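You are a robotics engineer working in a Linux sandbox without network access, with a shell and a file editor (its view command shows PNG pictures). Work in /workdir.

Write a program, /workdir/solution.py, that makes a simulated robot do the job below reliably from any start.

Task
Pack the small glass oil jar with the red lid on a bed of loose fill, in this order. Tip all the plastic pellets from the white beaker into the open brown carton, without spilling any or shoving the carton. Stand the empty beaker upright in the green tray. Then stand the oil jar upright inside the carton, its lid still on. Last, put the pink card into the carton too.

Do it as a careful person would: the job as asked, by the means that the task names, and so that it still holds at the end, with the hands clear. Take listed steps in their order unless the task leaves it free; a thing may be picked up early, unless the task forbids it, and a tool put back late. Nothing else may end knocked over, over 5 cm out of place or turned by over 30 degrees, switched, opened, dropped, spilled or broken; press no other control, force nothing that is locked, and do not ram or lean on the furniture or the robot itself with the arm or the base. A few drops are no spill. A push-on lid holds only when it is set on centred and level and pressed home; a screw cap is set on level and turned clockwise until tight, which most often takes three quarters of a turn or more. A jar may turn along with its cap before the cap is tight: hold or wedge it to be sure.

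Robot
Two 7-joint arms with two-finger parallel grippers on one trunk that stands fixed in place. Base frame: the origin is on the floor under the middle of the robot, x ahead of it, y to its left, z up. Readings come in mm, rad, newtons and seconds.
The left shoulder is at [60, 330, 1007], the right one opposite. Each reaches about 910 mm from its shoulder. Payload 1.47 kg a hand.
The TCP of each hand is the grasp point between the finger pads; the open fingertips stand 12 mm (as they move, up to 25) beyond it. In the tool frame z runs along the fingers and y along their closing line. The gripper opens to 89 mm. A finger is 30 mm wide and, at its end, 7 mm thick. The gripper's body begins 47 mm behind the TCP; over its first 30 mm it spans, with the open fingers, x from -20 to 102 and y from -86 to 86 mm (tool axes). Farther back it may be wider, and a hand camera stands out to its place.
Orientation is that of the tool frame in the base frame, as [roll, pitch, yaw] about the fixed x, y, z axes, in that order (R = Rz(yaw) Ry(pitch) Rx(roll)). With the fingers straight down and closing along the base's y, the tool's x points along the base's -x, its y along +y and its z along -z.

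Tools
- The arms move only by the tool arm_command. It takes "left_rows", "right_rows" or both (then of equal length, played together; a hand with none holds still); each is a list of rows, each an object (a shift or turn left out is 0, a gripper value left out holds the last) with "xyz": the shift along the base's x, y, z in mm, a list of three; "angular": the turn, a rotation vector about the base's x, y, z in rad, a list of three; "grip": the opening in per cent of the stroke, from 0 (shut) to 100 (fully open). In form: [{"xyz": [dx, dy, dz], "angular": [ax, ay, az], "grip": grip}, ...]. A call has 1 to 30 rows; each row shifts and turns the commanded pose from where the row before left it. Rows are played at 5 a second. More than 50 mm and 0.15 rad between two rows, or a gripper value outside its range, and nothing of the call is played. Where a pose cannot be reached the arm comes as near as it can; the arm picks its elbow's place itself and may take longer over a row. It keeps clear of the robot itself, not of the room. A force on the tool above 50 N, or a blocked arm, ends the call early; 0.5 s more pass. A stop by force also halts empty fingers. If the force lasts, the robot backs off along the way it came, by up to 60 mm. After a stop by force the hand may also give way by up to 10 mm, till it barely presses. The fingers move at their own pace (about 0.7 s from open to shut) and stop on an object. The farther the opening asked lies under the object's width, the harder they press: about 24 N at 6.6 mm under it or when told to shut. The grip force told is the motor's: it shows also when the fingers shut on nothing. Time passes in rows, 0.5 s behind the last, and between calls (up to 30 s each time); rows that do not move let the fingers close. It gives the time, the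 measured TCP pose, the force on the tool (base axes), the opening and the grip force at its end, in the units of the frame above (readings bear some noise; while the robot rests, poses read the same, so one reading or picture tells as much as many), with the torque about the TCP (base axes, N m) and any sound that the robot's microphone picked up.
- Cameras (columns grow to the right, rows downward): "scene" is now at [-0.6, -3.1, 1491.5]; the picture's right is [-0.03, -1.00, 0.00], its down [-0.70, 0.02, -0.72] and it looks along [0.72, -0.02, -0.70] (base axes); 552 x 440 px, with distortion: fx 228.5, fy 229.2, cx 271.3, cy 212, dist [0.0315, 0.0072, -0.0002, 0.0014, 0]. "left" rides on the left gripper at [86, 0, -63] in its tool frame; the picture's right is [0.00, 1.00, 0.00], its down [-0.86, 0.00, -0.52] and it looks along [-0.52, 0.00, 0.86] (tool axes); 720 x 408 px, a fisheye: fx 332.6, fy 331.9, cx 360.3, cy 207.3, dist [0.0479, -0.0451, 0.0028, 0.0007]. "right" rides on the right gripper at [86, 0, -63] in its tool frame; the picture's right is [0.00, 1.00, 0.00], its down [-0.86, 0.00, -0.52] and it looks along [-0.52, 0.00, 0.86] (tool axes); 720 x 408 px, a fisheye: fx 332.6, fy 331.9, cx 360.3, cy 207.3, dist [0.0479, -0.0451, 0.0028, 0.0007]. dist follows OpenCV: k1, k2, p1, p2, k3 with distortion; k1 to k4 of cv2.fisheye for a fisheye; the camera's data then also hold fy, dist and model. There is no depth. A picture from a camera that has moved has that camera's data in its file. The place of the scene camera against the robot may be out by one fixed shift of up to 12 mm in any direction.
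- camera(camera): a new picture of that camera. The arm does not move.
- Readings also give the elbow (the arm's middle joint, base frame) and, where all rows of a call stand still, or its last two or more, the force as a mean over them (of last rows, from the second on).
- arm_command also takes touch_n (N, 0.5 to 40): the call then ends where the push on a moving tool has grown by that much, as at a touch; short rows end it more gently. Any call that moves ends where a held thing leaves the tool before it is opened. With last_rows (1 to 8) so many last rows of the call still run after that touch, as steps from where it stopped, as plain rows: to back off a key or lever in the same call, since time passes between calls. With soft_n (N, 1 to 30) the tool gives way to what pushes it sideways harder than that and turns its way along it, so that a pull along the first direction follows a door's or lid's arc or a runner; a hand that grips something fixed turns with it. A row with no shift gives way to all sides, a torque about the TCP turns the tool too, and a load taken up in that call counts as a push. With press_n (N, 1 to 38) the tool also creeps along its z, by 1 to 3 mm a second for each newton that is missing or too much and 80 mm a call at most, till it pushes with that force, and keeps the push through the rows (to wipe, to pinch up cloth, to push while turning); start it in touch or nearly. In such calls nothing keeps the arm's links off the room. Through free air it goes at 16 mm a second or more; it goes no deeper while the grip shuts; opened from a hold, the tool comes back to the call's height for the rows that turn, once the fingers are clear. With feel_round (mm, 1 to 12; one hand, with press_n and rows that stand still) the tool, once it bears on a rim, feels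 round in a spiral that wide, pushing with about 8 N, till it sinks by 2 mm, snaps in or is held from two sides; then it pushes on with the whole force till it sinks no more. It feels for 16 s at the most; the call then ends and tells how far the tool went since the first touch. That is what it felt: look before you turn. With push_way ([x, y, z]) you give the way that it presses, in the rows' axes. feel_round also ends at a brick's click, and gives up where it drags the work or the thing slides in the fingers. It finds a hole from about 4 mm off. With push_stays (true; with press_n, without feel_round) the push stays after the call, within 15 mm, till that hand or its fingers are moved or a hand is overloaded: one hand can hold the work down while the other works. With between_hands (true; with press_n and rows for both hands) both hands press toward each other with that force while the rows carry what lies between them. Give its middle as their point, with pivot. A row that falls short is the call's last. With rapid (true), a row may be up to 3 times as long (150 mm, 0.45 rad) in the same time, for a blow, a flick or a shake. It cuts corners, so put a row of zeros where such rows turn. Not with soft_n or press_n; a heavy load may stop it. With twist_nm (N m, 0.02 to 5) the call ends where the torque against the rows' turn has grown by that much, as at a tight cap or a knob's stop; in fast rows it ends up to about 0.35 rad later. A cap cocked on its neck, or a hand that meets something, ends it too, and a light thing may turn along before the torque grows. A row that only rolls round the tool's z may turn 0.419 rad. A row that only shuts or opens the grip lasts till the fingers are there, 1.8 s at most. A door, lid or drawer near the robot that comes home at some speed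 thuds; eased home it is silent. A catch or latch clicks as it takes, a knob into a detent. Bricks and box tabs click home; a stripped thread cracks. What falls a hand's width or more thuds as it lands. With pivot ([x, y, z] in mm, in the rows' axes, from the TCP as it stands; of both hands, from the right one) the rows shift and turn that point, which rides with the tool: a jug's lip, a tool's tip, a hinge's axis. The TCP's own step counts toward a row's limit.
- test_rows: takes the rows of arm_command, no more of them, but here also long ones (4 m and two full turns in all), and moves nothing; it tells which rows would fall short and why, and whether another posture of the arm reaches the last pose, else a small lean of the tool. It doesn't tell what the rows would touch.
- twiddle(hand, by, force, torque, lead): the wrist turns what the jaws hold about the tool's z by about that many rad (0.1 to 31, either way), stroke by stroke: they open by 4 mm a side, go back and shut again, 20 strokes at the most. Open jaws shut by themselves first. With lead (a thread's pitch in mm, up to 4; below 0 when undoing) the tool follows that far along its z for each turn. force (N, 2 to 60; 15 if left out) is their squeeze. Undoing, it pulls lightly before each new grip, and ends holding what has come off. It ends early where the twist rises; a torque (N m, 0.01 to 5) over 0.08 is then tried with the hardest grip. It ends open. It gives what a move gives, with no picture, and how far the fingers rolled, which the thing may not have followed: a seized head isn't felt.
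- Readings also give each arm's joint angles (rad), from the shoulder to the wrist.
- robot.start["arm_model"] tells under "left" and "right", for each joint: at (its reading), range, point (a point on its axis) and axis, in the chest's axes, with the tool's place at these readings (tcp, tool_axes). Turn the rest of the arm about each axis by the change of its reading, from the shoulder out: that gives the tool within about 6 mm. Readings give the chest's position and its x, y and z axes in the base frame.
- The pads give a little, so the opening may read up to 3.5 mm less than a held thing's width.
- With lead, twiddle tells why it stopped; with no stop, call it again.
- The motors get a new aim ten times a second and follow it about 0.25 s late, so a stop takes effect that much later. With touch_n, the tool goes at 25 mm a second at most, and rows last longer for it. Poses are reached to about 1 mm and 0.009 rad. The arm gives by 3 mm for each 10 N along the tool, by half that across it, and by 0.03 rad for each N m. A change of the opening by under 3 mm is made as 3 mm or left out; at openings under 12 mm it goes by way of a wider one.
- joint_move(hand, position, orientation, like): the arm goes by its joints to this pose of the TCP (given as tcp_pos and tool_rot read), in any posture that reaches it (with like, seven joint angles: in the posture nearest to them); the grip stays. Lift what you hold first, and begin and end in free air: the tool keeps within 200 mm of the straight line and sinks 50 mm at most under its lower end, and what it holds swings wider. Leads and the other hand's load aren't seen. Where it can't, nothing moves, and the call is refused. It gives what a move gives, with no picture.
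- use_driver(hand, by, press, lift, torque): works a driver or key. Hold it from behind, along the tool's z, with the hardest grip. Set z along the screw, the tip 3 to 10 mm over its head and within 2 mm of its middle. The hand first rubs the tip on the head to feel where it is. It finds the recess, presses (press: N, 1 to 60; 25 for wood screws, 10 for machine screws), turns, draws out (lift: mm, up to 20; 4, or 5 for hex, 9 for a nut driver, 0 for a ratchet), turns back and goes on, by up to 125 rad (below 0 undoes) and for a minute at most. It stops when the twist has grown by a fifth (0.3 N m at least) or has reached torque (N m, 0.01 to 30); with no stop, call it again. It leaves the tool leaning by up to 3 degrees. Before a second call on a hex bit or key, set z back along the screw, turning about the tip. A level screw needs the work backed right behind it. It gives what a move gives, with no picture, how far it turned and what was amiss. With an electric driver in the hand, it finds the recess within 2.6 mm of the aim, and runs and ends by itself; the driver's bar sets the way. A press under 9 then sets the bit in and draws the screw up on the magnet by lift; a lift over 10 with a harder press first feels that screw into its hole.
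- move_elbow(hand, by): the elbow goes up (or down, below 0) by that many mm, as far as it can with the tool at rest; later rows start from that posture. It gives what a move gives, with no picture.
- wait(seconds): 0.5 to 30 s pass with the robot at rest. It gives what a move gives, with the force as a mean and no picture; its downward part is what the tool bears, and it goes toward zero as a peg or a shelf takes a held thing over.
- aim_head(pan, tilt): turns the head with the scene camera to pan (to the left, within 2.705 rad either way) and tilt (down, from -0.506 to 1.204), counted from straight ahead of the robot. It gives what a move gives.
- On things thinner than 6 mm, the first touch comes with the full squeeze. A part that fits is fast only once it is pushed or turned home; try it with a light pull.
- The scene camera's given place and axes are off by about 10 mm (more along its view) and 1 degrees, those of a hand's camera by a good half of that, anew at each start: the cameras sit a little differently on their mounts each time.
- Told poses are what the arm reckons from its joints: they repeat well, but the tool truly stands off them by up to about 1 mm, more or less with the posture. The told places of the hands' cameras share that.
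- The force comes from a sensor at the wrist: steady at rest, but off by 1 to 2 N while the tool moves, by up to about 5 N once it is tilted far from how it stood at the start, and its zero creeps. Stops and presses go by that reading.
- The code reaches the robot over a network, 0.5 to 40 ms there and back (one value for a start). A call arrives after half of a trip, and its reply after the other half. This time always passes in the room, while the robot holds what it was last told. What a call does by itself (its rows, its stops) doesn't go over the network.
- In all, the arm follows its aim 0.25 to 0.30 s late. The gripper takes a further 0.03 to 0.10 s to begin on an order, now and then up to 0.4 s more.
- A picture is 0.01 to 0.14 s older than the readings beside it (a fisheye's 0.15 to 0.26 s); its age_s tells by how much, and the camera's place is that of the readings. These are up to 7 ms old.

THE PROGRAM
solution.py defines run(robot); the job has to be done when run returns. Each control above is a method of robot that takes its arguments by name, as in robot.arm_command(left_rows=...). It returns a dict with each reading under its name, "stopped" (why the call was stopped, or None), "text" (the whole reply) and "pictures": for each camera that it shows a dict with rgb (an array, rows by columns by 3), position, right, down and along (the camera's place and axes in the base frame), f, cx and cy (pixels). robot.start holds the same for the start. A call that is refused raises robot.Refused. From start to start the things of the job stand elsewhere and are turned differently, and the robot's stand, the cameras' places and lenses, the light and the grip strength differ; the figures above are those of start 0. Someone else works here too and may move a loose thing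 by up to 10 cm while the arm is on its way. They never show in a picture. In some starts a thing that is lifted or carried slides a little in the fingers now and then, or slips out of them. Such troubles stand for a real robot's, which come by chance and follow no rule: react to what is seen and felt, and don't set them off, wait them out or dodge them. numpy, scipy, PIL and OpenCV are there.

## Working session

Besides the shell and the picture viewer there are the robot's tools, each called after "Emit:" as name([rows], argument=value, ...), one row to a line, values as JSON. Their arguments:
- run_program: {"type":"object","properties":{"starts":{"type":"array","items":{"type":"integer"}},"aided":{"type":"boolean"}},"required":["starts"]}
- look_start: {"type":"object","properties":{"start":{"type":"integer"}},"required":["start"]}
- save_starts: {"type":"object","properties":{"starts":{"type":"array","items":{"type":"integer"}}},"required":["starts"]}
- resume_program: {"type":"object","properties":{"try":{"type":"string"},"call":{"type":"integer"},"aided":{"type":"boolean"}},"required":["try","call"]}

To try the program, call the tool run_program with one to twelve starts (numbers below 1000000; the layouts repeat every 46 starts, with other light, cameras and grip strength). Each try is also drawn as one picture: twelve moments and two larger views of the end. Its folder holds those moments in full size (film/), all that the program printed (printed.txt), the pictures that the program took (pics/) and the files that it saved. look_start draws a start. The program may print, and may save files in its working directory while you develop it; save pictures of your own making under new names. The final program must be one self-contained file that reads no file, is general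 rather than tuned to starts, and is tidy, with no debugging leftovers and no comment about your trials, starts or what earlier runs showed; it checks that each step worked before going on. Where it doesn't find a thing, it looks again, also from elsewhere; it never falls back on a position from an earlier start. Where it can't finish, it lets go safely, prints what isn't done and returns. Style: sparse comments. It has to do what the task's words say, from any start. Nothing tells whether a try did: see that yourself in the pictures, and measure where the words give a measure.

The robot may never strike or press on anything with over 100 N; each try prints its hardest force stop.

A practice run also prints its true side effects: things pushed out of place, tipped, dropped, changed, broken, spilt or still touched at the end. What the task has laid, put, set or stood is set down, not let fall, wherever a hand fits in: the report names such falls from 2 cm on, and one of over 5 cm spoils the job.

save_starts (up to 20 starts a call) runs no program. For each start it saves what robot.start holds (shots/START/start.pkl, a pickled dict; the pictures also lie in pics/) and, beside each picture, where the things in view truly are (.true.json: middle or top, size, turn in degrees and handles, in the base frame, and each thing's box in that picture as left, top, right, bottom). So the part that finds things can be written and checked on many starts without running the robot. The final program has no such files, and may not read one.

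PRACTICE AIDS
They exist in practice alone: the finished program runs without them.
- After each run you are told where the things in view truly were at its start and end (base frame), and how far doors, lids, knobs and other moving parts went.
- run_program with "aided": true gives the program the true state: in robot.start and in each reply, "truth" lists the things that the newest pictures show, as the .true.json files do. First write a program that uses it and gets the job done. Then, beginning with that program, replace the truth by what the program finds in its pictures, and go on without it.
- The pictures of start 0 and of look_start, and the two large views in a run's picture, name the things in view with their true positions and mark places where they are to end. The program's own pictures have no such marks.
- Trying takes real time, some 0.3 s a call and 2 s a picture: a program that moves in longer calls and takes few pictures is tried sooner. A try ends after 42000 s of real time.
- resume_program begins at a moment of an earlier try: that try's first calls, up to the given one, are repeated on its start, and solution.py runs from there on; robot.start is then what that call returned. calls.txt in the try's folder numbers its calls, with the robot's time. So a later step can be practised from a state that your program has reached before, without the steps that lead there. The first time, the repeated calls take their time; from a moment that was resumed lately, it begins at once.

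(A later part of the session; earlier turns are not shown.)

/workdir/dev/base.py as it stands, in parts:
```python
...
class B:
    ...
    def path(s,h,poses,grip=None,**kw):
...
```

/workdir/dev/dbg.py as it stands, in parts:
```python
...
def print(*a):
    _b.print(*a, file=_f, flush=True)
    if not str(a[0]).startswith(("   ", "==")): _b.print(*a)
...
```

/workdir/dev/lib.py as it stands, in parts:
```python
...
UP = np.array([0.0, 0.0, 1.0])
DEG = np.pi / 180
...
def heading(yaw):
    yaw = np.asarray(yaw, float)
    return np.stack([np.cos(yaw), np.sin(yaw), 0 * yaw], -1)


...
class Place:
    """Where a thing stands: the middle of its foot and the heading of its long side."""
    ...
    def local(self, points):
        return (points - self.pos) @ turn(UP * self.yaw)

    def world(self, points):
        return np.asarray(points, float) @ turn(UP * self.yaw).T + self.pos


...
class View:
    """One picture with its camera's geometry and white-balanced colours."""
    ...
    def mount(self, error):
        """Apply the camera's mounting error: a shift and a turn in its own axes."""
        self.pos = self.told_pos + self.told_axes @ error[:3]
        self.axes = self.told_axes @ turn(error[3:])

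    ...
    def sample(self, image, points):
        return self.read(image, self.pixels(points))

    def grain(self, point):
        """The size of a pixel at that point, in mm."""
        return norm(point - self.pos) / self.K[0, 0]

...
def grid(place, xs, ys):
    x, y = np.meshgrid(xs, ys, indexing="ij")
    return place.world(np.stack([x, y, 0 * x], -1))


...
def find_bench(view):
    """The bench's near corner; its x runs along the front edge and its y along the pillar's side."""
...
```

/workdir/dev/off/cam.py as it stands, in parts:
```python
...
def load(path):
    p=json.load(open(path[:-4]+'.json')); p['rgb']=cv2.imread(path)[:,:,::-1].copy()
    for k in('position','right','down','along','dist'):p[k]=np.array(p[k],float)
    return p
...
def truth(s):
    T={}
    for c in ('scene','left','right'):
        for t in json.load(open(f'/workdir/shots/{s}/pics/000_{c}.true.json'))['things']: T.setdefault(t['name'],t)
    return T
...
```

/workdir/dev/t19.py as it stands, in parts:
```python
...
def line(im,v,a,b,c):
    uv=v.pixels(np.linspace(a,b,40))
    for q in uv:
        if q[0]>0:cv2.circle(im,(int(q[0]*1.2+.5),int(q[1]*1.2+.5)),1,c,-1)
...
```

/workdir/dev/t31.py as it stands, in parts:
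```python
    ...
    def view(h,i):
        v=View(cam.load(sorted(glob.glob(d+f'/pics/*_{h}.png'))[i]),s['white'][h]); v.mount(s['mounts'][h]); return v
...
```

View /workdir/dev/m0.png

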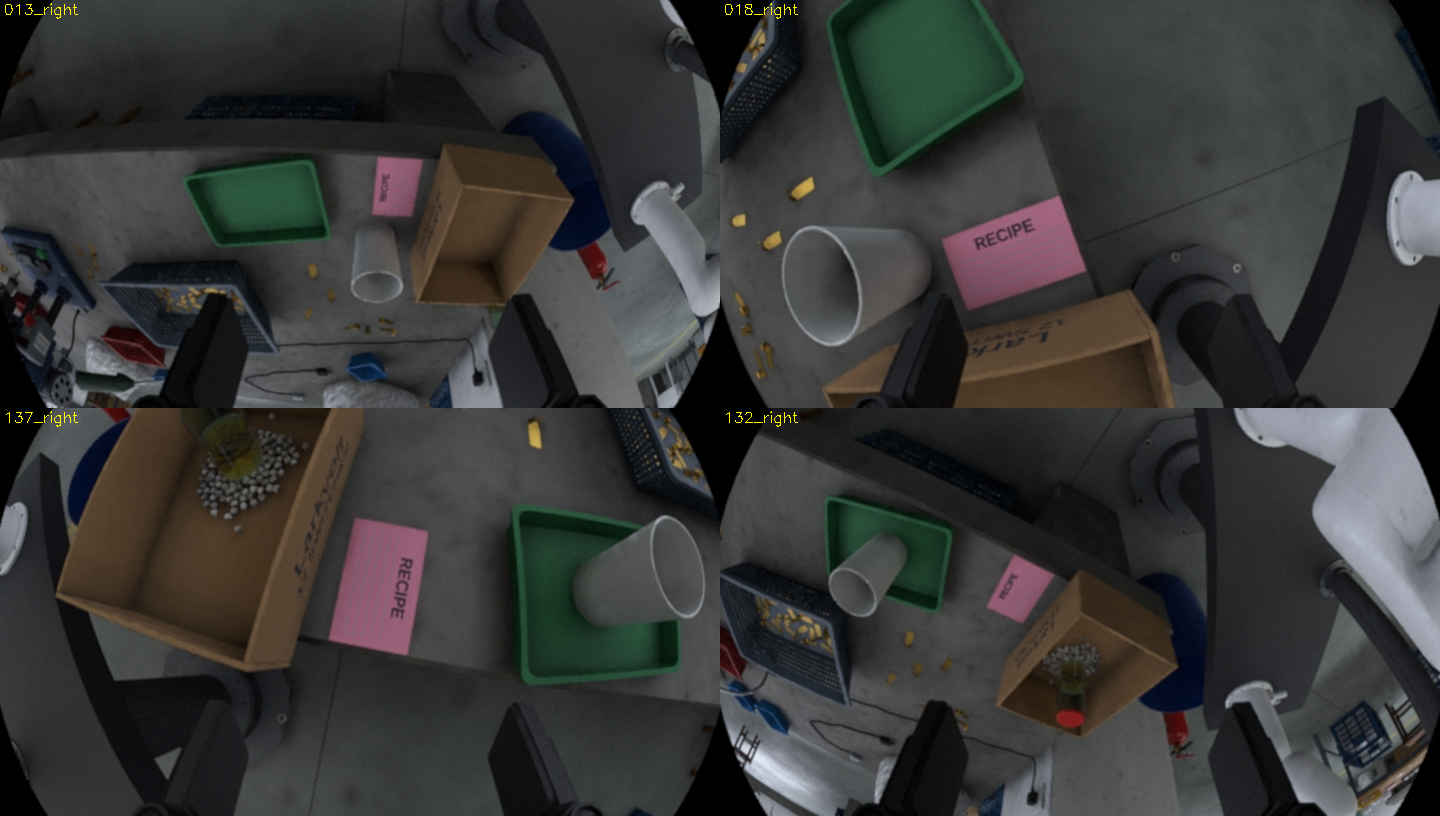

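```bash
cd /workdir/dev; cat t30.py | head -50; cat cam.py | head -40; grep -n "edge" ../runs/035_start33/dbg.txt
```

```text
import pickle,glob,numpy as np,cam,os,sys
from lib import *
np.set_printoptions(precision=1,suppress=True,linewidth=200)
def res(x,q): return (x-q+25)%50-25
seen=set(); E=[]
for d in sorted(glob.glob('/workdir/runs/02[2367]_*')+glob.glob('/workdir/runs/035_*'))[::-1]:
    k=int(d.split('start')[1])
    if k in seen or not os.path.exists(d+'/state_pour.pkl'): continue
    seen.add(k)
    n,s=pickle.load(open(d+'/state_pour.pkl','rb'))
    b=find_bench(View(cam.load(d+'/pics/000_scene.png')))
    def view(h,i):
        v=View(cam.load(sorted(glob.glob(d+f'/pics/*_{h}.png'))[i]),s['white'][h]); v.mount(s['mounts'][h]); return v
    out=[]
    def uv(b): return res(b.world([0,550,0])@heading(-45*DEG),111), res(b.world([0,550,0])@heading(45*DEG),785), b.yaw/DEG+45
    e0=uv(b)
    sf,f=find_edge(view('right',2),Place(b.world([400,0,0]),b.yaw),np.arange(-380,381,4),np.arange(-45,45,1.0),np.arange(-3,3.1,0.25)*DEG)
    b=Place(f.world([-400,0,0]),f.yaw)
    for i in (2,3):
        ss,e=find_edge(view('left',i),Place(b.world([0,260,0]),b.yaw-np.pi/2),np.arange(-280,240,4),np.arange(-45,45,1.0),[0])
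        out+=[ss,uv(Place(e.world([260,0,0]),b.yaw))[0]]
    print(k,'scene',np.array(e0),'front %.2f'%sf,np.array(uv(b)[1:]),'side down %.2f %.1f standby %.2f %.1f'%tuple(out))
import numpy as np,cv2,json,pickle
def proj(p,P):
    P=np.asarray(P,float); d=P-np.asarray(p['position'])
    x=d@np.asarray(p['right']);y=d@np.asarray(p['down']);z=d@np.asarray(p['along'])
    k=p['dist']
    if p['model']=='fisheye':
        r=np.hypot(x,y)+1e-9;t=np.arctan2(r,z);t2=t*t
        s=t*(1+t2*(k[0]+t2*(k[1]+t2*(k[2]+t2*k[3]))))/r
        u,v=x*s,y*s
        bad=t>1.35
    else:
        bad=z<1
        z=np.maximum(z,1);a,b=x/z,y/z;r2=a*a+b*b;g=1+r2*(k[0]+r2*(k[1]+r2*k[4]))
        u=a*g+2*k[2]*a*b+k[3]*(r2+2*a*a);v=b*g+k[2]*(r2+2*b*b)+2*k[3]*a*b
    uv=np.stack([p['cx']+p['f']*u,p['cy']+p['fy']*v],-1)
    uv[bad]=-1e4
    return uv
def top(p,z,x0=200,x1=1100,y0=-650,y1=650,s=2.0):
    X,Y=np.meshgrid(np.arange(x1,x0,-s),np.arange(y1,y0,-s),indexing='ij')
    uv=proj(p,np.stack([X,Y,X*0+z],-1)).astype(np.float32)
    return cv2.remap(p['rgb'],uv[...,0],uv[...,1],cv2.INTER_LINEAR)
def load(path):
    p=json.load(open(path[:-4]+'.json')); p['rgb']=cv2.imread(path)[:,:,::-1].copy()
    for k in('position','right','down','along','dist'):p[k]=np.array(p[k],float)
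    return p
def start(s): return pickle.load(open(f'/workdir/shots/{s}/start.pkl','rb'))
def truth(s):
    T={}
    for c in ('scene','left','right'):
        for t in json.load(open(f'/workdir/shots/{s}/pics/000_{c}.true.json'))['things']: T.setdefault(t['name'],t)
    return T
def grid(ims,cols):
    ims=list(ims)
    while len(ims)%cols: ims.append(ims[0]*0)
    return np.vstack([np.hstack(ims[i:i+cols]) for i in range(0,len(ims),cols)])
def ray(p,uv):
    uv=np.asarray(uv,float).reshape(-1,1,2);K=np.array([[p['f'],0,p['cx']],[0,p['fy'],p['cy']],[0,0,1]])
    n=(cv2.fisheye.undistortPoints(uv,K,np.array(p['dist'])) if p['model']=='fisheye' else cv2.undistortPoints(uv,K,np.array(p['dist']))).reshape(-1,2)
    return n[:,:1]*p['right']+n[:,1:]*p['down']+p['along']
def hit(p,uv,z):
62:   edge 0.28 -45.0 234.97477420263033
63:pack_card: the card or the bench's edge does not show
69:   edge 0.24 -45.5 235.5120561319684
70:pack_card: the card or the bench's edge does not show
76:   edge 0.25 -45.24999999999999 236.01168500515263
77:pack_card: the card or the bench's edge does not show
83:   edge 0.24 -45.24999999999999 236.03087831562243
84:pack_card: the card or the bench's edge does not show
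90:   edge 0.26 -45.24999999999999 237.03059165867393
91:pack_card: the card or the bench's edge does not show
97:   edge 0.24 -45.24999999999999 237.46823963405305
98:pack_card: the card or the bench's edge does not show
104:   edge 0.25 -45.24999999999999 237.46695200612277
105:pack_card: the card or the bench's edge does not show
```

View /workdir/dev/m1.png

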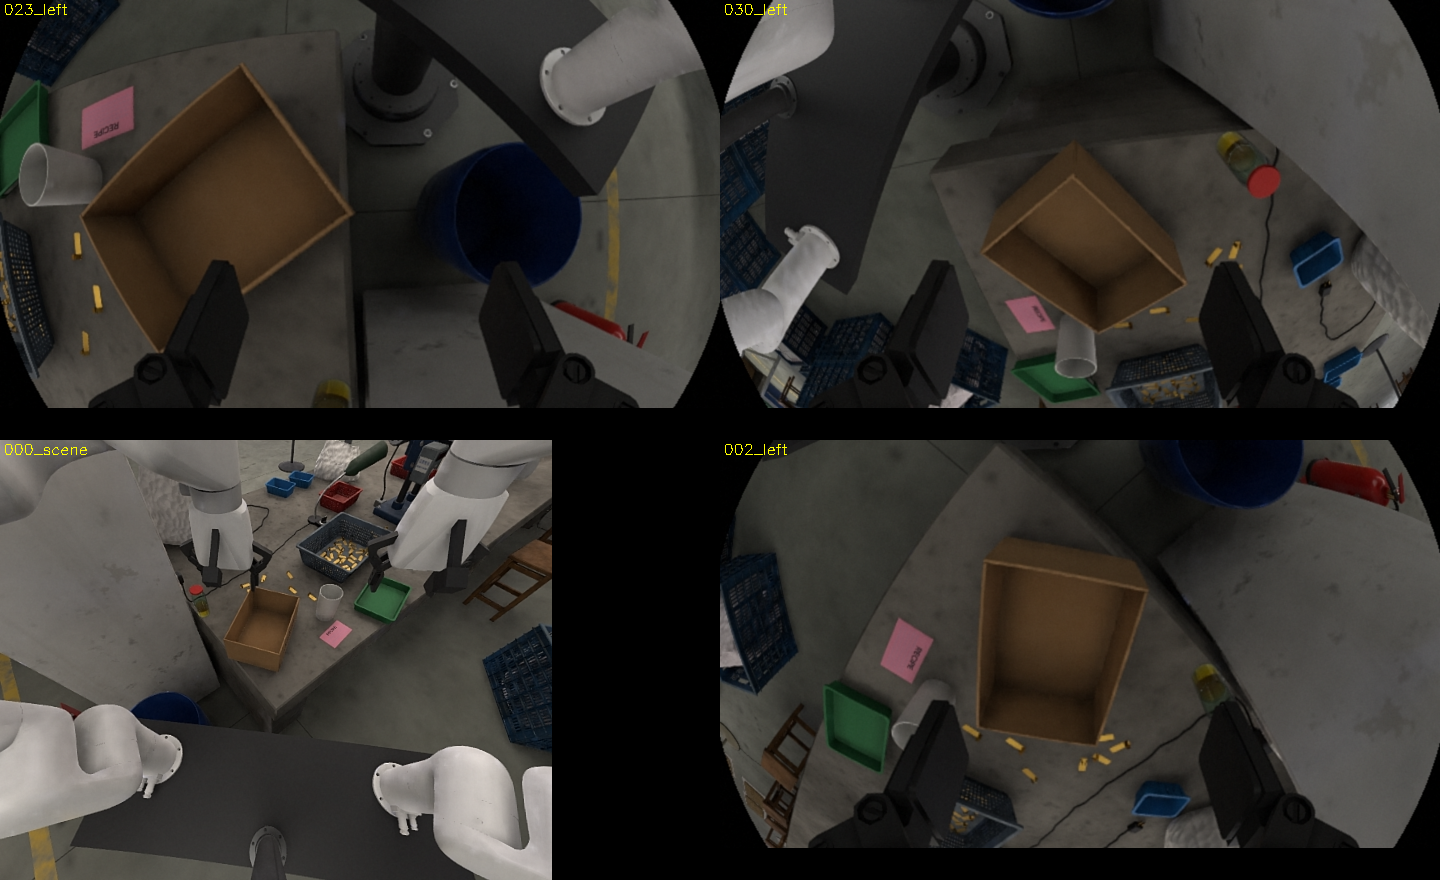

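```bash
cd /workdir/dev; ls ../shots | tr '\n' ' '; python - <<'EOF'
import cam,numpy as np,os
for s in sorted(map(int,os.listdir('/workdir/shots'))):
    T=cam.truth(s)
    o={n:t['centre'] for n,t in T.items() if n not in('packing carton','tray','lot card','oil jar','pellet beaker','lid')}
    print(s,{n:(round((c[0]-c[1])/2**.5),round((c[0]+c[1])/2**.5)) for n,c in o.items()})
EOF
```

```text
0 1 10 11 12 13 14 15 16 17 18 19 2 20 21 22 23 24 25 26 27 28 29 3 30 31 32 33 34 35 36 37 38 39 4 40 41 42 43 44 45 46 47 48 49 5 50 51 6 7 8 9 0 {}
1 {}
2 {}
3 {}
4 {}
5 {}
6 {}
7 {}
8 {}
9 {}
10 {}
11 {}
12 {}
13 {}
14 {}
15 {}
16 {}
17 {}
18 {}
19 {}
20 {}
21 {}
22 {}
23 {}
24 {}
25 {}
26 {}
27 {}
28 {}
29 {}
30 {}
31 {}
32 {}
33 {}
34 {}
35 {}
36 {}
37 {}
38 {}
39 {}
40 {}
41 {}
42 {}
43 {}
44 {}
45 {}
46 {}
47 {}
48 {}
49 {'work lamp plug': (107, 800)}
50 {}
51 {}
```

```bash
cd /workdir/dev; python - <<'EOF'
import cam,numpy as np,os
for s in (0,46,1,47,2,48,3,49,4,50,5,51):
    T=cam.truth(s)
    print(s,{n[:6]:t['centre'][:2] for n,t in T.items()})
EOF
ls ../runs | tr '\n' ' '
```

```text
0 {'pellet': [657.0, -101.0], 'packin': [508.0, 130.0], 'tray': [803.0, -330.0], 'oil ja': [694.0, 299.0], 'lot ca': [591.0, -205.0]}
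46 {'pellet': [657.0, -101.0], 'packin': [508.0, 130.0], 'tray': [803.0, -330.0], 'oil ja': [694.0, 299.0], 'lot ca': [591.0, -205.0]}
1 {'pellet': [666.0, 28.0], 'packin': [469.0, 206.0], 'tray': [784.0, -252.0], 'oil ja': [741.0, 369.0], 'lot ca': [509.0, -14.0]}
47 {'pellet': [666.0, 28.0], 'packin': [469.0, 206.0], 'tray': [784.0, -252.0], 'oil ja': [741.0, 369.0], 'lot ca': [509.0, -14.0]}
2 {'pellet': [692.0, -154.0], 'packin': [542.0, 91.0], 'tray': [805.0, -407.0], 'oil ja': [636.0, 368.0], 'lot ca': [591.0, -199.0]}
48 {'pellet': [692.0, -154.0], 'packin': [542.0, 91.0], 'tray': [805.0, -407.0], 'oil ja': [636.0, 368.0], 'lot ca': [591.0, -199.0]}
3 {'pellet': [629.0, -59.0], 'packin': [532.0, 117.0], 'tray': [759.0, -356.0], 'oil ja': [652.0, 349.0], 'lot ca': [482.0, -162.0]}
49 {'pellet': [629.0, -59.0], 'packin': [532.0, 117.0], 'tray': [759.0, -356.0], 'oil ja': [652.0, 349.0], 'lot ca': [482.0, -162.0], 'lid': [652.0, 349.0], 'work l': [641.0, 490.0]}
4 {'pellet': [639.0, 34.0], 'packin': [475.0, 205.0], 'tray': [854.0, -317.0], 'oil ja': [631.0, 500.0], 'lot ca': [690.0, -150.0]}
50 {'pellet': [639.0, 34.0], 'packin': [475.0, 205.0], 'tray': [854.0, -317.0], 'oil ja': [631.0, 500.0], 'lot ca': [690.0, -150.0]}
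5 {'pellet': [679.0, -45.0], 'packin': [436.0, 22.0], 'tray': [793.0, -315.0], 'oil ja': [733.0, 329.0], 'lot ca': [607.0, -178.0]}
51 {'pellet': [679.0, -45.0], 'packin': [436.0, 22.0], 'tray': [793.0, -315.0], 'oil ja': [733.0, 329.0], 'lot ca': [607.0, -178.0]}
004_start0 005_start0 006_start0 007_start0 008_start0 009_start0 009_start11 009_start17 009_start4 010_start0 011_start0 012_start0 013_start0 013_start1 013_start2 013_start3 014_start0 014_start1 014_start2 014_start3 014_start4 014_start5 015_start0 015_start1 015_start4 015_start5 016_start0 017_start4 018_start4 019_start4 020_start1 020_start3 020_start4 020_start5 020_start6 020_start7 021_start1 022_start3 022_start5 022_start6 022_start8 023_start10 023_start11 023_start12 023_start13 023_start14 023_start15 023_start16 023_start17 023_start18 023_start19 023_start20 023_start9 024_start15 025_start8 026_start13 026_start15 026_start21 026_start22 026_start23 026_start24 027_start15 027_start22 027_start25 027_start26 027_start27 027_start28 027_start29 027_start30 027_start31 027_start32 027_start33 027_start34 028_start33 029_start33 030_start33 031_start34 032_start34 033_start34 034_start34 035_start33 035_start34 035_start35 035_start36 035_start37 035_start38 035_start39 035_start40 035_start41 035_start42 035_start43 035_start44 036_start13 036_start2 036_start27 036_start33 036_start39 036_start4 036_start41 036_start45 
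```

```bash
cd /workdir/dev; cat > t32.py <<'EOF'
import pickle,glob,numpy as np,cam,os,sys
from lib import *
np.set_printoptions(precision=2,suppress=True,linewidth=200)
def prof(view,line,along,across):
    tint = cv2.GaussianBlur(np.hypot(view.red, view.blue), (0, 0), 1.0)
    gap = max(1, int(round(1.5 * view.grain(line.pos) / (across[1] - across[0]))))
    light, plain = (view.sample(image, grid(line, along, across)) for image in (view.light, tint))
    rise = np.where(plain[:, 2 * gap:] < 0.18, light[:, 2 * gap:] - light[:, :-2 * gap], 0)
    score = np.tanh(np.nan_to_num(rise) / 0.3).mean(0)
    return np.pad(score,gap)
out={}
for d in sorted(glob.glob('/workdir/runs/0[23]*_*'))[::-1]:
    k=int(d.split('start')[1])
    if k in out or not os.path.exists(d+'/state_pack_jar.pkl') or len(glob.glob(d+'/pics/*.png'))<20: continue
    try: n,s=pickle.load(open(d+'/state_pack_jar.pkl','rb'))
    except Exception as e: continue
    ac=np.arange(0,400,1.0); F=0;S=0
    for f in sorted(glob.glob(d+'/pics/*_left.png')+glob.glob(d+'/pics/*_right.png')):
        h='left' if 'left' in f else 'right'
        v=View(cam.load(f),s['white'][h]); v.mount(s['mounts'][h])
        if v.pos[2]<1000: continue
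        F=F+prof(v,Place(heading(-45*DEG)*500+UP*720,-45*DEG),np.arange(-300,400,5),ac)
        S=S+prof(v,Place(heading(45*DEG)*500+UP*720,-135*DEG),np.arange(-250,200,5),ac)
    F=gaussian_filter1d(F,2);S=gaussian_filter1d(S,2)
    b=find_bench(View(cam.load(d+'/pics/000_scene.png')))
    out[k]=(ac[S.argmax()],ac[F.argmax()])
    print(k,os.path.basename(d),'u',ac[S.argmax()],round(S.max(),1),'v',ac[F.argmax()],round(F.max(),1),'scene err',np.array([b.world([0,260,0])@heading(-45*DEG)-out[k][0],b.world([400,0,0])@heading(45*DEG)-out[k][1],b.yaw/DEG+45]),flush=True)
pickle.dump(out,open('bench_truth.pkl','wb'))
EOF
python t32.py
```

```text
45 036_start45 u 160.0 5.5 v 284.0 9.6 scene err [1.01 4.39 0.5 ]
41 036_start41 u 116.0 3.3 v 286.0 4.4 scene err [-57.84  17.55   1.  ]
4 036_start4 u 59.0 3.4 v 285.0 7.2 scene err [ -1.38 -19.51   0.  ]
39 036_start39 u 110.0 3.9 v 235.0 7.3 scene err [-9.65 19.86 -1.  ]
33 036_start33 u 111.0 3.5 v 235.0 3.0 scene err [-39.22 -19.03   1.5 ]
27 036_start27 u 114.0 4.0 v 235.0 6.5 scene err [9.62 6.49 0.  ]
2 036_start2 u 162.0 3.7 v 187.0 5.0 scene err [-40.71 -10.03  -0.5 ]
13 036_start13 u 115.0 3.9 v 185.0 8.0 scene err [-61.38  -5.51   0.  ]
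44 035_start44 u 109.0 3.1 v 186.0 7.2 scene err [-15.23  15.8    0.5 ]
43 035_start43 u 113.0 3.1 v 237.0 6.4 scene err [-60.05  10.49   1.5 ]
42 035_start42 u 116.0 4.2 v 186.0 4.4 scene err [-44.16   7.61   0.5 ]
40 035_start40 u 165.0 3.4 v 235.0 6.1 scene err [-9.38  8.49  0.  ]
38 035_start38 u 109.0 3.0 v 235.0 4.2 scene err [ 4.62 -7.51  0.  ]
37 035_start37 u 164.0 5.2 v 187.0 4.5 scene err [-33.29 -11.22  -1.5 ]
36 035_start36 u 114.0 2.6 v 186.0 4.0 scene err [-57.58 -20.28  -1.5 ]
35 035_start35 u 110.0 3.1 v 286.0 5.1 scene err [-22.93  -4.25   0.5 ]
34 035_start34 u 114.0 2.0 v 234.0 4.2 scene err [-38.38 -24.51   0.  ]
32 027_start32 u 114.0 6.6 v 185.0 4.3 scene err [-11.82   3.3    1.  ]
31 027_start31 u 113.0 1.8 v 236.0 7.6 scene err [-21.67  15.78   0.5 ]
30 027_start30 u 109.0 2.9 v 235.0 4.8 scene err [-29.38   0.49   0.  ]
29 027_start29 u 112.0 4.3 v 236.0 8.3 scene err [-2.76  6.43  1.  ]
28 027_start28 u 104.0 2.6 v 235.0 5.9 scene err [-12.64  -2.51   1.5 ]
26 027_start26 u 109.0 2.2 v 234.0 5.0 scene err [-19.38   5.49   0.  ]
25 027_start25 u 114.0 2.4 v 235.0 3.6 scene err [-24.38   0.49   0.  ]
22 027_start22 u 107.0 1.5 v 237.0 4.1 scene err [-21.31 -13.72  -0.5 ]
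15 027_start15 u 113.0 2.4 v 212.0 3.5 scene err [-53.38  67.49   0.  ]
24 026_start24 u 110.0 4.0 v 186.0 4.8 scene err [2.5  3.03 1.5 ]
23 026_start23 u 109.0 2.5 v 276.0 4.5 scene err [-6.78  7.14 -0.5 ]
21 026_start21 u 157.0 4.8 v 236.0 11.8 scene err [-27.41 -13.22   1.  ]
9 023_start9 u 158.0 1.2 v 184.0 3.9 scene err [ -3.87 -23.67   0.5 ]
20 023_start20 u 114.0 2.0 v 236.0 2.8 scene err [-36.27  -8.65  -0.5 ]
19 023_start19 u 115.0 1.9 v 236.0 5.8 scene err [-23.48  -6.22   0.5 ]
18 023_start18 u 56.0 1.0 v 285.0 5.5 scene err [-34.91  -5.83   0.5 ]
17 023_start17 u 113.0 2.3 v 187.0 6.1 scene err [-15.52  12.18  -0.5 ]
16 023_start16 u 166.0 2.0 v 235.0 3.0 scene err [-14.38   4.49   0.  ]
14 023_start14 u 163.0 3.2 v 237.0 3.3 scene err [-19.49  -9.97   1.  ]
12 023_start12 u 164.0 2.1 v 175.0 2.3 scene err [-30.41  55.02   3.  ]
11 023_start11 u 110.0 3.0 v 236.0 4.0 scene err [ -4.38 -23.24  -1.  ]
10 023_start10 u 165.0 2.3 v 185.0 4.9 scene err [-18.89   8.07   1.  ]
8 022_start8 u 115.0 3.2 v 236.0 9.3 scene err [-13.38 -12.51   0.  ]
6 022_start6 u 114.0 2.8 v 186.0 4.9 scene err [-32.99  -1.5    2.  ]
5 022_start5 u 114.0 3.1 v 236.0 2.9 scene err [-14.38 -20.51   0.  ]
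3 022_start3 u 112.0 5.5 v 185.0 4.2 scene err [-8.62  2.12 -0.5 ]
7 020_start7 u 114.0 1.5 v 236.0 3.0 scene err [-50.38 -20.53  -0.5 ]
1 020_start1 u 62.0 2.3 v 286.0 4.1 scene err [-24.38   2.26  -1.5 ]
```

```bash
cd /workdir/dev; cat > t33.py <<'EOF'
import pickle,glob,numpy as np,cam,os,sys
from lib import *
from scipy.ndimage import maximum_filter1d
np.set_printoptions(precision=1,suppress=True,linewidth=200)
T=pickle.load(open('bench_truth.pkl','rb')); T[15]=(113,285);T[12]=(164,235)
T={k:(round((u-112)/50)*50+112,round((v-235)/50)*50+235) for k,(u,v) in T.items()}
def find_edge2(views, line, along, across, tilts, blur=2):
    trials=[Place(line.pos,line.yaw+t) for t in tilts]
    step=across[1]-across[0]
    total=0;each=[]
    for view in views:
        tint = cv2.GaussianBlur(np.hypot(view.red, view.blue), (0, 0), 1.0)
        gap = max(1, int(round(1.5 * view.grain(line.pos) / step)))
        S=[]
        for trial in trials:
            light, plain = (view.sample(image, grid(trial, along, across)) for image in (view.light, tint))
            rise = np.where(plain[:, 2 * gap:] < 0.18, light[:, 2 * gap:] - light[:, :-2 * gap], 0)
            score = np.tanh(np.nan_to_num(rise) / 0.3).mean(0) * np.sqrt(np.nan_to_num(np.exp(light)).mean(0)[2 * gap:])
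            S.append(np.pad(score,gap))
        each.append(gaussian_filter1d(np.array(S),blur/step,axis=1))
    total=np.sum(np.sqrt(np.maximum(each,0)+0.02),0)
    i,j=np.unravel_index(total.argmax(),total.shape)
    far=abs(across-across[j])>20
    return total[i,j],total[:,far].max(),[e[i,j] for e in each],Place(trials[i].world([0,across[j],0]),trials[i].yaw)
seen=set()
for d in sorted(glob.glob('/workdir/runs/02[2367]_*')+glob.glob('/workdir/runs/03[56]_*'))[::-1]:
    k=int(d.split('start')[1])
    if k in seen or not os.path.exists(d+'/state_pour.pkl') or k not in T: continue
    seen.add(k)
    n,s=pickle.load(open(d+'/state_pour.pkl','rb'))
    b=find_bench(View(cam.load(d+'/pics/000_scene.png')))
    def views(h):
        o=[]
        for f in sorted(glob.glob(d+f'/pics/*_{h}.png'))[1:]:
            p=cam.load(f); o.append(p)
        return o
    def mk(p,h):
        v=View(p,s['white'][h]); v.mount(s['mounts'][h]); return v
    R,L=views('right'),views('left')
    down=[p for p in R if abs(p['position'][2]-1040)<3 and p['along'][2]<-0.98]
    if not down: print(k,'no down');continue
    F=[mk(R[1],'right'),mk(down[0],'right')]
    sf,s2,e,f=find_edge2(F,Place(b.world([400,0,0]),b.yaw),np.arange(-300,301,4),np.arange(-80,80,1.0),np.arange(-4,4.1,0.5)*DEG)
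    b=Place(f.world([-400,0,0]),f.yaw)
    ss,s3,e2,g=find_edge2([mk(L[1],'left'),mk(L[2],'left')],Place(b.world([0,260,0]),b.yaw-np.pi/2),np.arange(-280,240,4),np.arange(-90,90,1.0),[0])
    print(k,'front %.2f vs %.2f'%(sf,s2),np.round(e,2).tolist(),'err %.1f %.2f'%(f.pos@heading(45*DEG)-T[k][1],f.yaw/DEG+45),' | side %.2f vs %.2f'%(ss,s3),np.round(e2,2).tolist(),'err %.1f'%(g.pos@heading(-45*DEG)-T[k][0]),'cam x %.0f'%(L[1]['position']@heading(-45*DEG)-T[k][0]),flush=True)
EOF
python t33.py | sed 's/\(\.[0-9][0-9]\)[0-9]*/\1/g'
```

```text
45 front 1.02 vs 0.87 [0.38, 0.12] err -1.6 -0.50  | side 1.31 vs 0.47 [0.58, 0.25] err -1.5 cam x 23
41 front 0.99 vs 0.57 [0.5, 0.05] err -2.4 -1.50  | side 1.05 vs 0.48 [0.31, 0.20] err -2.0 cam x -30
4 front 1.36 vs 0.89 [0.61, 0.30] err -0.5 0.50  | side 1.06 vs 0.62 [0.31, 0.20] err -2.8 cam x 15
39 front 1.42 vs 0.76 [0.73, 0.28] err -0.1 0.50  | side 1.13 vs 0.48 [0.47, 0.15] err 0.7 cam x 5
33 front 0.85 vs 0.68 [0.40, 0.01] err -59.0 0.00  | side 1.19 vs 0.59 [0.43, 0.25] err -7.5 cam x -15
27 front 1.34 vs 0.85 [0.62, 0.27] err 0.5 0.00  | side 1.38 vs 0.48 [0.55, 0.37] err 2.6 cam x 32
2 front 1.29 vs 0.77 [0.50, 0.30] err 1.0 0.00  | side 1.21 vs 0.50 [0.43, 0.27] err -7.0 cam x -24
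13 front 1.32 vs 0.75 [0.56, 0.28] err -0.5 0.50  | side 0.95 vs 0.56 [0.20, 0.20] err 2.3 cam x -39
44 front 1.37 vs 0.77 [0.46, 0.41] err -1.2 0.50  | side 1.23 vs 0.49 [0.41, 0.30] err -3.1 cam x 26
43 front 1.16 vs 0.84 [0.51, 0.15] err 0.5 0.50  | side 0.97 vs 0.55 [0.25, 0.18] err -5.5 cam x -15
42 front 1.26 vs 0.82 [0.43, 0.33] err 0.6 0.00  | side 1.04 vs 0.44 [0.28, 0.21] err 0.1 cam x 6
40 front 1.37 vs 0.85 [0.51, 0.37] err 1.5 0.00  | side 1.07 vs 0.44 [0.27, 0.25] err 4.6 cam x 39
38 front 1.24 vs 1.00 [0.40, 0.34] err 0.5 0.00  | side 1.21 vs 0.52 [0.38, 0.30] err -3.4 cam x 46
37 front 1.26 vs 0.78 [0.49, 0.27] err -1.2 1.00  | side 0.90 vs 0.55 [0.20, 0.15] err -2.9 cam x 15
36 front 0.93 vs 0.76 [0.41, 0.05] err -3.3 -1.00  | side 1.01 vs 0.47 [0.25, 0.21] err -2.7 cam x -10
35 front 1.18 vs 0.88 [0.56, 0.15] err -1.3 1.50  | side 0.84 vs 0.54 [0.18, 0.12] err 8.6 cam x 20
34 front 1.19 vs 0.79 [0.34, 0.31] err -0.5 -0.50  | side 1.00 vs 0.46 [0.28, 0.18] err 0.1 cam x 11
32 front 0.89 vs 0.76 [0.15, 0.18] err -0.7 0.00  | side 1.41 vs 0.48 [0.61, 0.36] err -0.3 cam x 34
31 front 1.69 vs 0.72 [0.79, 0.61] err 0.8 0.00  | side 0.91 vs 0.50 [0.25, 0.12] err 0.6 cam x 25
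30 front 1.20 vs 0.85 [0.52, 0.18] err -2.5 -0.50  | side 1.10 vs 0.53 [0.37, 0.20] err -2.1 cam x 11
29 front 1.41 vs 0.87 [0.66, 0.31] err 0.4 0.00  | side 1.29 vs 0.48 [0.5, 0.30] err -0.3 cam x 43
28 front 1.31 vs 0.83 [0.60, 0.25] err 0.5 0.00  | side 1.15 vs 0.51 [0.46, 0.18] err -3.0 cam x 23
26 front 1.12 vs 0.83 [0.40, 0.18] err -0.5 0.00  | side 1.08 vs 0.47 [0.34, 0.20] err -2.4 cam x 21
25 front 1.00 vs 0.83 [0.34, 0.14] err -0.5 1.50  | side 1.00 vs 0.47 [0.27, 0.18] err 7.0 cam x 23
22 front 1.06 vs 0.89 [0.31, 0.21] err 2.3 0.00  | side 1.05 vs 0.50 [0.31, 0.20] err -5.6 cam x 17
15 front 1.03 vs 0.90 [0.41, 0.11] err -2.5 1.50  | side 1.17 vs 0.49 [0.37, 0.28] err 2.9 cam x -7
24 front 1.30 vs 0.78 [0.36, 0.43] err 1.0 0.50  | side 1.27 vs 0.48 [0.47, 0.30] err -1.1 cam x 47
23 no down
21 front 1.42 vs 0.88 [0.70, 0.30] err -0.2 0.00  | side 1.15 vs 0.44 [0.5, 0.15] err -2.9 cam x 13
9 front 1.32 vs 0.76 [0.44, 0.38] err -0.7 0.00  | side 1.17 vs 0.65 [0.33, 0.31] err -6.6 cam x -205
20 front 1.10 vs 0.89 [0.46, 0.15] err -0.7 2.00  | side 0.88 vs 0.72 [0.17, 0.17] err 6.3 cam x -154
19 front 1.35 vs 0.83 [0.56, 0.31] err 0.8 0.00  | side 0.91 vs 0.66 [0.18, 0.18] err 1.8 cam x -154
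18 front 1.25 vs 0.88 [0.51, 0.25] err 0.2 -0.50  | side 1.04 vs 0.95 [0.25, 0.25] err -5.3 cam x -105
17 front 1.38 vs 0.77 [0.58, 0.34] err 1.2 0.00  | side 1.15 vs 0.66 [0.31, 0.30] err -6.8 cam x -155
16 front 1.08 vs 0.84 [0.43, 0.14] err -0.5 1.00  | side 1.03 vs 0.68 [0.25, 0.23] err -2.8 cam x -205
14 front 1.13 vs 0.88 [0.40, 0.21] err 1.0 0.00  | side 1.10 vs 0.64 [0.28, 0.28] err -6.0 cam x -204
12 front 0.99 vs 0.81 [0.37, 0.10] err 0.0 2.00  | side 0.95 vs 0.62 [0.20, 0.20] err 3.6 cam x -204
11 front 1.30 vs 0.85 [0.43, 0.37] err -0.2 0.00  | side 1.21 vs 0.74 [0.34, 0.34] err -4.0 cam x -155
10 front 1.10 vs 0.75 [0.34, 0.23] err 0.1 0.50  | side 0.99 vs 0.51 [0.23, 0.21] err -3.6 cam x -203
8 front 1.51 vs 0.85 [0.73, 0.38] err 0.5 0.00  | side 0.90 vs 0.70 [0.20, 0.15] err -0.4 cam x -154
6 front 1.34 vs 0.75 [0.47, 0.37] err 0.5 1.00  | side 0.99 vs 0.68 [0.23, 0.21] err 4.3 cam x -155
5 front 0.93 vs 0.85 [0.23, 0.15] err 0.5 0.00  | side 1.31 vs 0.72 [0.40, 0.40] err 1.6 cam x -155
3 front 1.13 vs 0.78 [0.31, 0.28] err 0.1 0.50  | side 1.22 vs 0.63 [0.34, 0.34] err -6.1 cam x -154
```

```bash
cd /workdir/dev; cat > t34.py <<'EOF'
import pickle,glob,numpy as np,cam,os,sys
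from lib import *
import cv2
T=pickle.load(open('bench_truth.pkl','rb')); T[15]=(113,285);T[12]=(164,235)
T={k:(round((u-112)/50)*50+112,round((v-235)/50)*50+235) for k,(u,v) in T.items()}
ims=[]
for name in ['036_start33','036_start41','035_start36','036_start45','023_start12','027_start32','036_start39']:
    d='/workdir/runs/'+name;k=int(name.split('start')[1])
    n,s=pickle.load(open(d+'/state_pour.pkl','rb'))
    R=[cam.load(f) for f in sorted(glob.glob(d+'/pics/*_right.png'))[1:]]
    down=[p for p in R if abs(p['position'][2]-1040)<3 and p['along'][2]<-0.98]
    row=[]
    for p in (R[1],down[0]):
        v=View(p,s['white']['right']); v.mount(s['mounts']['right'])
        line=Place(heading(-45*DEG)*(T[k][0]+400)+heading(45*DEG)*T[k][1]+UP*720,-45*DEG)
        g=grid(line,np.arange(-350,350,1.),np.arange(-80,50,1.))
        im=np.stack([np.nan_to_num(v.sample(v.rgb[...,c],g)) for c in (2,1,0)],-1).transpose(1,0,2)
        im=np.clip(im*1.7,0,255).astype(np.uint8).copy(); im[80,:12]=(0,0,255); im[80,-12:]=(0,0,255)
        cv2.putText(im,name+' %s'%line.local(v.pos).round(),(3,14),0,.5,(0,255,255),1)
        row.append(im)
    ims.append(np.hstack(row))
cv2.imwrite('o.png',np.vstack(ims))
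EOF
python t34.py
```

```text
(no output)
```

View /workdir/dev/o.png

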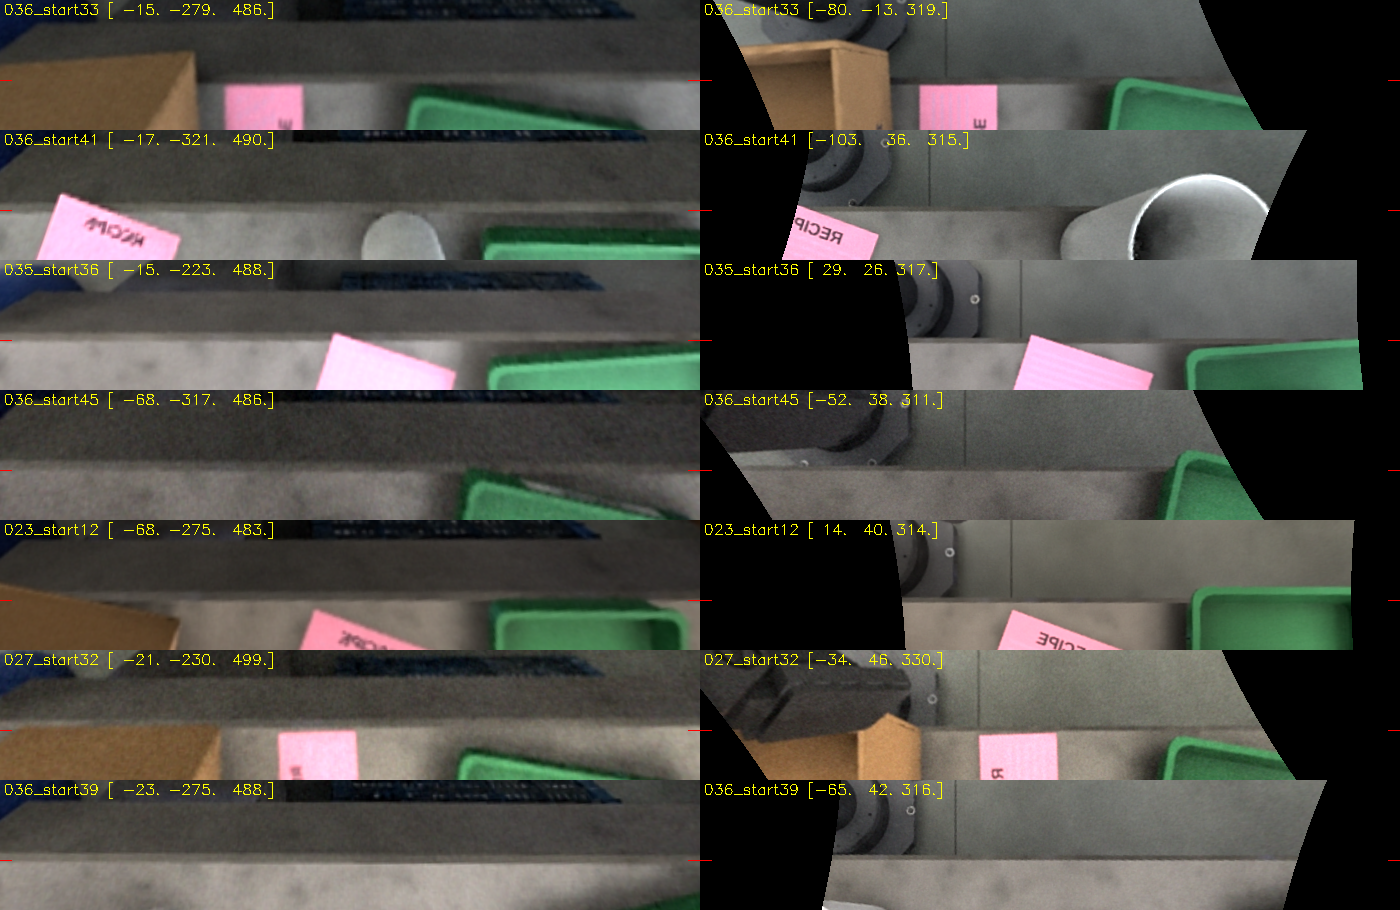

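```bash
cd /workdir/dev; cat > t35.py <<'EOF'
import pickle,glob,numpy as np,cam,os,sys
from lib import *
from scipy.ndimage import maximum_filter1d
np.set_printoptions(precision=2,suppress=True,linewidth=200)
T=pickle.load(open('bench_truth.pkl','rb')); T[15]=(113,285);T[12]=(164,235)
T={k:(round((u-112)/50)*50+112,round((v-235)/50)*50+235) for k,(u,v) in T.items()}
def edge_scores(view, trial, along, across):
    step=across[1]-across[0]
    tint = cv2.GaussianBlur(np.hypot(view.red, view.blue), (0, 0), 1.0)
    gap = max(1, int(round(1.5 * view.grain(trial.pos) / step)))
    light, plain = (view.sample(image, grid(trial, along, across)) for image in (view.light, tint))
    good=(plain[:, 2 * gap:] < 0.18)&(plain[:, :-2 * gap] < 0.25)
    rise = np.where(good, np.tanh((light[:, 2 * gap:] - light[:, :-2 * gap])/0.3)*np.exp(light[:, 2 * gap:]/2), 0)
    return np.pad(rise.sum(0)/np.maximum(good.sum(0),0.5*len(along)),gap)
def find_edge2(views, line, along, across, tilts):
    trials=[Place(line.pos,line.yaw+t) for t in tilts]
    each=np.array([[edge_scores(view,trial,along,across) for trial in trials] for view in views])
    each=maximum_filter1d(each,5,axis=2)*.8+.2*each
    total=np.sqrt(np.maximum(each,0)).mean(0)**2
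    i,j=np.unravel_index(total.argmax(),total.shape)
    far=abs(across-across[j])>20
    return total[i,j],total[:,far].max() if far.any() else 0,each[:,i,j],Place(trials[i].world([0,across[j],0]),trials[i].yaw)
seen=set()
for d in sorted(glob.glob('/workdir/runs/02[2367]_*')+glob.glob('/workdir/runs/03[56]_*'))[::-1]:
    k=int(d.split('start')[1])
    if k in seen or not os.path.exists(d+'/state_pour.pkl') or k not in T: continue
    seen.add(k)
    n,s=pickle.load(open(d+'/state_pour.pkl','rb'))
    b=find_bench(View(cam.load(d+'/pics/000_scene.png')))
    def views(h): return [cam.load(f) for f in sorted(glob.glob(d+f'/pics/*_{h}.png'))[1:]]
    def mk(p,h):
        v=View(p,s['white'][h]); v.mount(s['mounts'][h]); return v
    R,L=views('right'),views('left')
    down=[p for p in R if abs(p['position'][2]-1040)<3 and p['along'][2]<-0.98]
    if not down: print(k,'no down');continue
    F=[mk(R[1],'right'),mk(down[0],'right')]
    sf,s2,e,f=find_edge2(F,Place(b.world([400,0,0]),b.yaw),np.arange(-300,301,4),np.arange(-80,80,1.0),np.arange(-4,4.1,0.25)*DEG)
    b=Place(f.world([-400,0,0]),f.yaw)
    x=b.local(F[1].pos)[0]
    sd,_,_,fd=find_edge2(F[1:],Place(b.world([x,0,0]),b.yaw),np.arange(-170,171,3),np.arange(-10,10,.5),np.arange(-.5,.6,0.25)*DEG)
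    ss,s3,e2,g=find_edge2([mk(L[1],'left'),mk(L[2],'left')],Place(b.world([0,260,0]),b.yaw-np.pi/2),np.arange(-280,240,4),np.arange(-90,90,1.0),[0])
    print(k,'front %.2f vs %.2f'%(sf,s2),e,'err %.1f %.2f'%(f.pos@heading(45*DEG)-T[k][1],f.yaw/DEG+45),'fine %.2f %.1f %.2f'%(sd,fd.pos@heading(45*DEG)-T[k][1],fd.yaw/DEG+45),' | side %.2f vs %.2f'%(ss,s3),e2,'err %.1f'%(g.pos@heading(-45*DEG)-T[k][0]),flush=True)
EOF
python t35.py
```

```text
45 front 0.44 vs 0.20 [0.41 0.48] err 0.4 0.00 fine 0.62 0.4 0.25  | side 0.49 vs 0.04 [0.69 0.33] err -2.7
41 front 0.36 vs 0.11 [0.56 0.21] err -1.4 -1.00 fine 0.50 0.5 -0.50  | side 0.40 vs 0.02 [0.4  0.39] err -1.1
4 front 0.70 vs 0.15 [0.7  0.71] err 0.5 0.00 fine 0.85 0.5 0.00  | side 0.44 vs 0.07 [0.58 0.32] err -3.4
39 front 0.80 vs 0.15 [0.83 0.77] err -0.1 0.00 fine 0.89 -0.6 0.00  | side 0.46 vs 0.04 [0.66 0.3 ] err -1.2
33 front 0.25 vs 0.20 [0.36 0.16] err 2.0 -1.50 fine 0.43 4.2 -1.00  | side 0.42 vs 0.04 [0.48 0.37] err -5.1
27 front 0.71 vs 0.18 [0.79 0.64] err 1.5 0.00 fine 0.82 1.0 0.00  | side 0.53 vs 0.03 [0.62 0.45] err 2.6
2 front 0.73 vs 0.15 [0.7  0.76] err 2.0 0.00 fine 0.92 1.5 0.00  | side 0.46 vs 0.06 [0.58 0.36] err -7.0
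13 front 0.67 vs 0.12 [0.68 0.67] err 0.5 0.00 fine 0.82 1.0 0.00  | side 0.52 vs 0.17 [0.54 0.51] err 1.6
44 front 0.62 vs 0.16 [0.6  0.64] err -0.2 0.25 fine 0.64 -0.5 0.25  | side 0.52 vs 0.02 [0.63 0.42] err -3.0
43 front 0.56 vs 0.16 [0.67 0.45] err 0.5 0.25 fine 0.70 1.3 0.25  | side 0.54 vs 0.06 [0.55 0.54] err 1.5
42 front 0.82 vs 0.17 [0.79 0.84] err 0.6 0.00 fine 0.87 0.1 0.00  | side 0.59 vs 0.02 [0.63 0.55] err 2.1
40 front 0.79 vs 0.16 [0.69 0.9 ] err 1.5 0.00 fine 0.78 2.0 0.00  | side 0.57 vs 0.02 [0.65 0.5 ] err 5.6
38 front 0.63 vs 0.26 [0.57 0.69] err 0.5 -0.25 fine 0.85 1.4 -0.25  | side 0.45 vs 0.03 [0.56 0.36] err -3.2
37 front 0.58 vs 0.16 [0.56 0.6 ] err 0.8 0.25 fine 0.90 0.7 0.25  | side 0.45 vs 0.05 [0.57 0.34] err -3.4
36 front 0.39 vs 0.13 [0.37 0.41] err 2.7 0.25 fine 0.59 3.6 0.50  | side 0.52 vs 0.04 [0.6  0.43] err 0.2
35 front 0.39 vs 0.18 [0.42 0.35] err 1.7 0.25 fine 0.63 1.1 0.25  | side 0.47 vs 0.04 [0.58 0.36] err -0.8
34 front 0.63 vs 0.20 [0.58 0.68] err -0.5 -0.50 fine 0.66 1.3 -0.25  | side 0.53 vs 0.03 [0.64 0.44] err 0.1
32 front 0.48 vs 0.11 [0.48 0.48] err -1.7 0.00 fine 0.69 0.8 -0.25  | side 0.53 vs 0.03 [0.68 0.4 ] err -0.3
31 front 0.88 vs 0.13 [0.88 0.87] err 0.8 0.00 fine 0.91 0.8 0.00  | side 0.40 vs 0.03 [0.59 0.26] err 2.6
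30 front 0.54 vs 0.15 [0.57 0.52] err -0.5 0.00 fine 0.74 -0.0 0.00  | side 0.50 vs 0.04 [0.71 0.33] err -1.4
29 front 0.63 vs 0.17 [0.74 0.54] err 0.4 0.00 fine 0.83 0.9 0.00  | side 0.48 vs 0.03 [0.59 0.39] err -1.3
28 front 0.65 vs 0.13 [0.69 0.62] err 1.5 0.00 fine 0.82 1.5 0.00  | side 0.45 vs 0.04 [0.53 0.37] err -5.0
26 front 0.63 vs 0.16 [0.73 0.54] err 0.5 0.00 fine 0.69 1.0 0.25  | side 0.49 vs 0.02 [0.61 0.39] err -3.4
25 front 0.53 vs 0.19 [0.56 0.5 ] err 0.5 -0.25 fine 0.75 1.3 0.00  | side 0.49 vs 0.03 [0.63 0.37] err 1.8
22 front 0.51 vs 0.22 [0.47 0.56] err 2.3 0.00 fine 0.77 2.8 0.00  | side 0.50 vs 0.03 [0.72 0.32] err -5.6
15 front 0.44 vs 0.16 [0.41 0.47] err 0.5 0.00 fine 0.81 1.5 0.00  | side 0.69 vs 0.06 [0.73 0.66] err -1.4
24 front 0.74 vs 0.17 [0.6 0.9] err 1.0 0.25 fine 0.83 1.3 0.25  | side 0.48 vs 0.03 [0.58 0.39] err -1.9
23 no down
21 front 0.68 vs 0.19 [0.82 0.55] err -0.2 0.00 fine 0.70 -0.2 0.00  | side 0.47 vs 0.03 [0.68 0.29] err -3.9
9 front 0.58 vs 0.15 [0.57 0.6 ] err 0.3 0.00 fine 0.78 -0.2 0.00  | side 0.39 vs 0.09 [0.39 0.38] err -7.6
20 front 0.46 vs 0.18 [0.59 0.35] err -1.7 1.50 fine 0.75 -0.6 1.25  | side 0.43 vs 0.14 [0.43 0.44] err 6.6
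19 front 0.61 vs 0.20 [0.67 0.55] err 0.8 0.00 fine 0.82 0.8 0.00  | side 0.49 vs 0.10 [0.49 0.49] err 2.8
18 front 0.56 vs 0.19 [0.61 0.51] err 1.2 0.00 fine 0.78 1.2 0.00  | side 0.36 vs 0.25 [0.37 0.36] err -6.7
17 front 0.63 vs 0.13 [0.71 0.57] err 1.2 0.00 fine 0.84 1.7 0.00  | side 0.43 vs 0.09 [0.44 0.42] err -6.8
16 front 0.56 vs 0.15 [0.51 0.61] err 1.5 0.00 fine 0.91 3.0 -0.25  | side 0.39 vs 0.10 [0.4  0.39] err -3.4
14 front 0.62 vs 0.16 [0.63 0.61] err 1.0 0.00 fine 0.93 1.5 0.25  | side 0.32 vs 0.09 [0.31 0.32] err -7.0
12 front 0.57 vs 0.11 [0.52 0.62] err 2.0 0.00 fine 0.76 2.0 0.00  | side 0.36 vs 0.10 [0.36 0.36] err -1.3
11 front 0.58 vs 0.16 [0.56 0.59] err -0.2 0.00 fine 0.72 0.3 0.25  | side 0.42 vs 0.14 [0.42 0.43] err -4.0
10 front 0.57 vs 0.12 [0.62 0.53] err 0.1 0.25 fine 0.71 0.8 0.25  | side 0.36 vs 0.06 [0.38 0.35] err -4.5
8 front 0.90 vs 0.22 [0.84 0.96] err 1.5 -0.25 fine 0.86 2.0 -0.25  | side 0.41 vs 0.11 [0.43 0.38] err -0.2
6 front 0.70 vs 0.12 [0.6 0.8] err 1.5 0.50 fine 0.77 1.2 0.25  | side 0.39 vs 0.11 [0.4  0.37] err 2.6
5 front 0.55 vs 0.16 [0.58 0.52] err 0.5 0.25 fine 0.76 0.7 0.00  | side 0.50 vs 0.12 [0.5 0.5] err 2.4
3 front 0.58 vs 0.14 [0.55 0.62] err 0.1 0.50 fine 0.60 0.8 0.50  | side 0.41 vs 0.08 [0.41 0.42] err -7.1
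```

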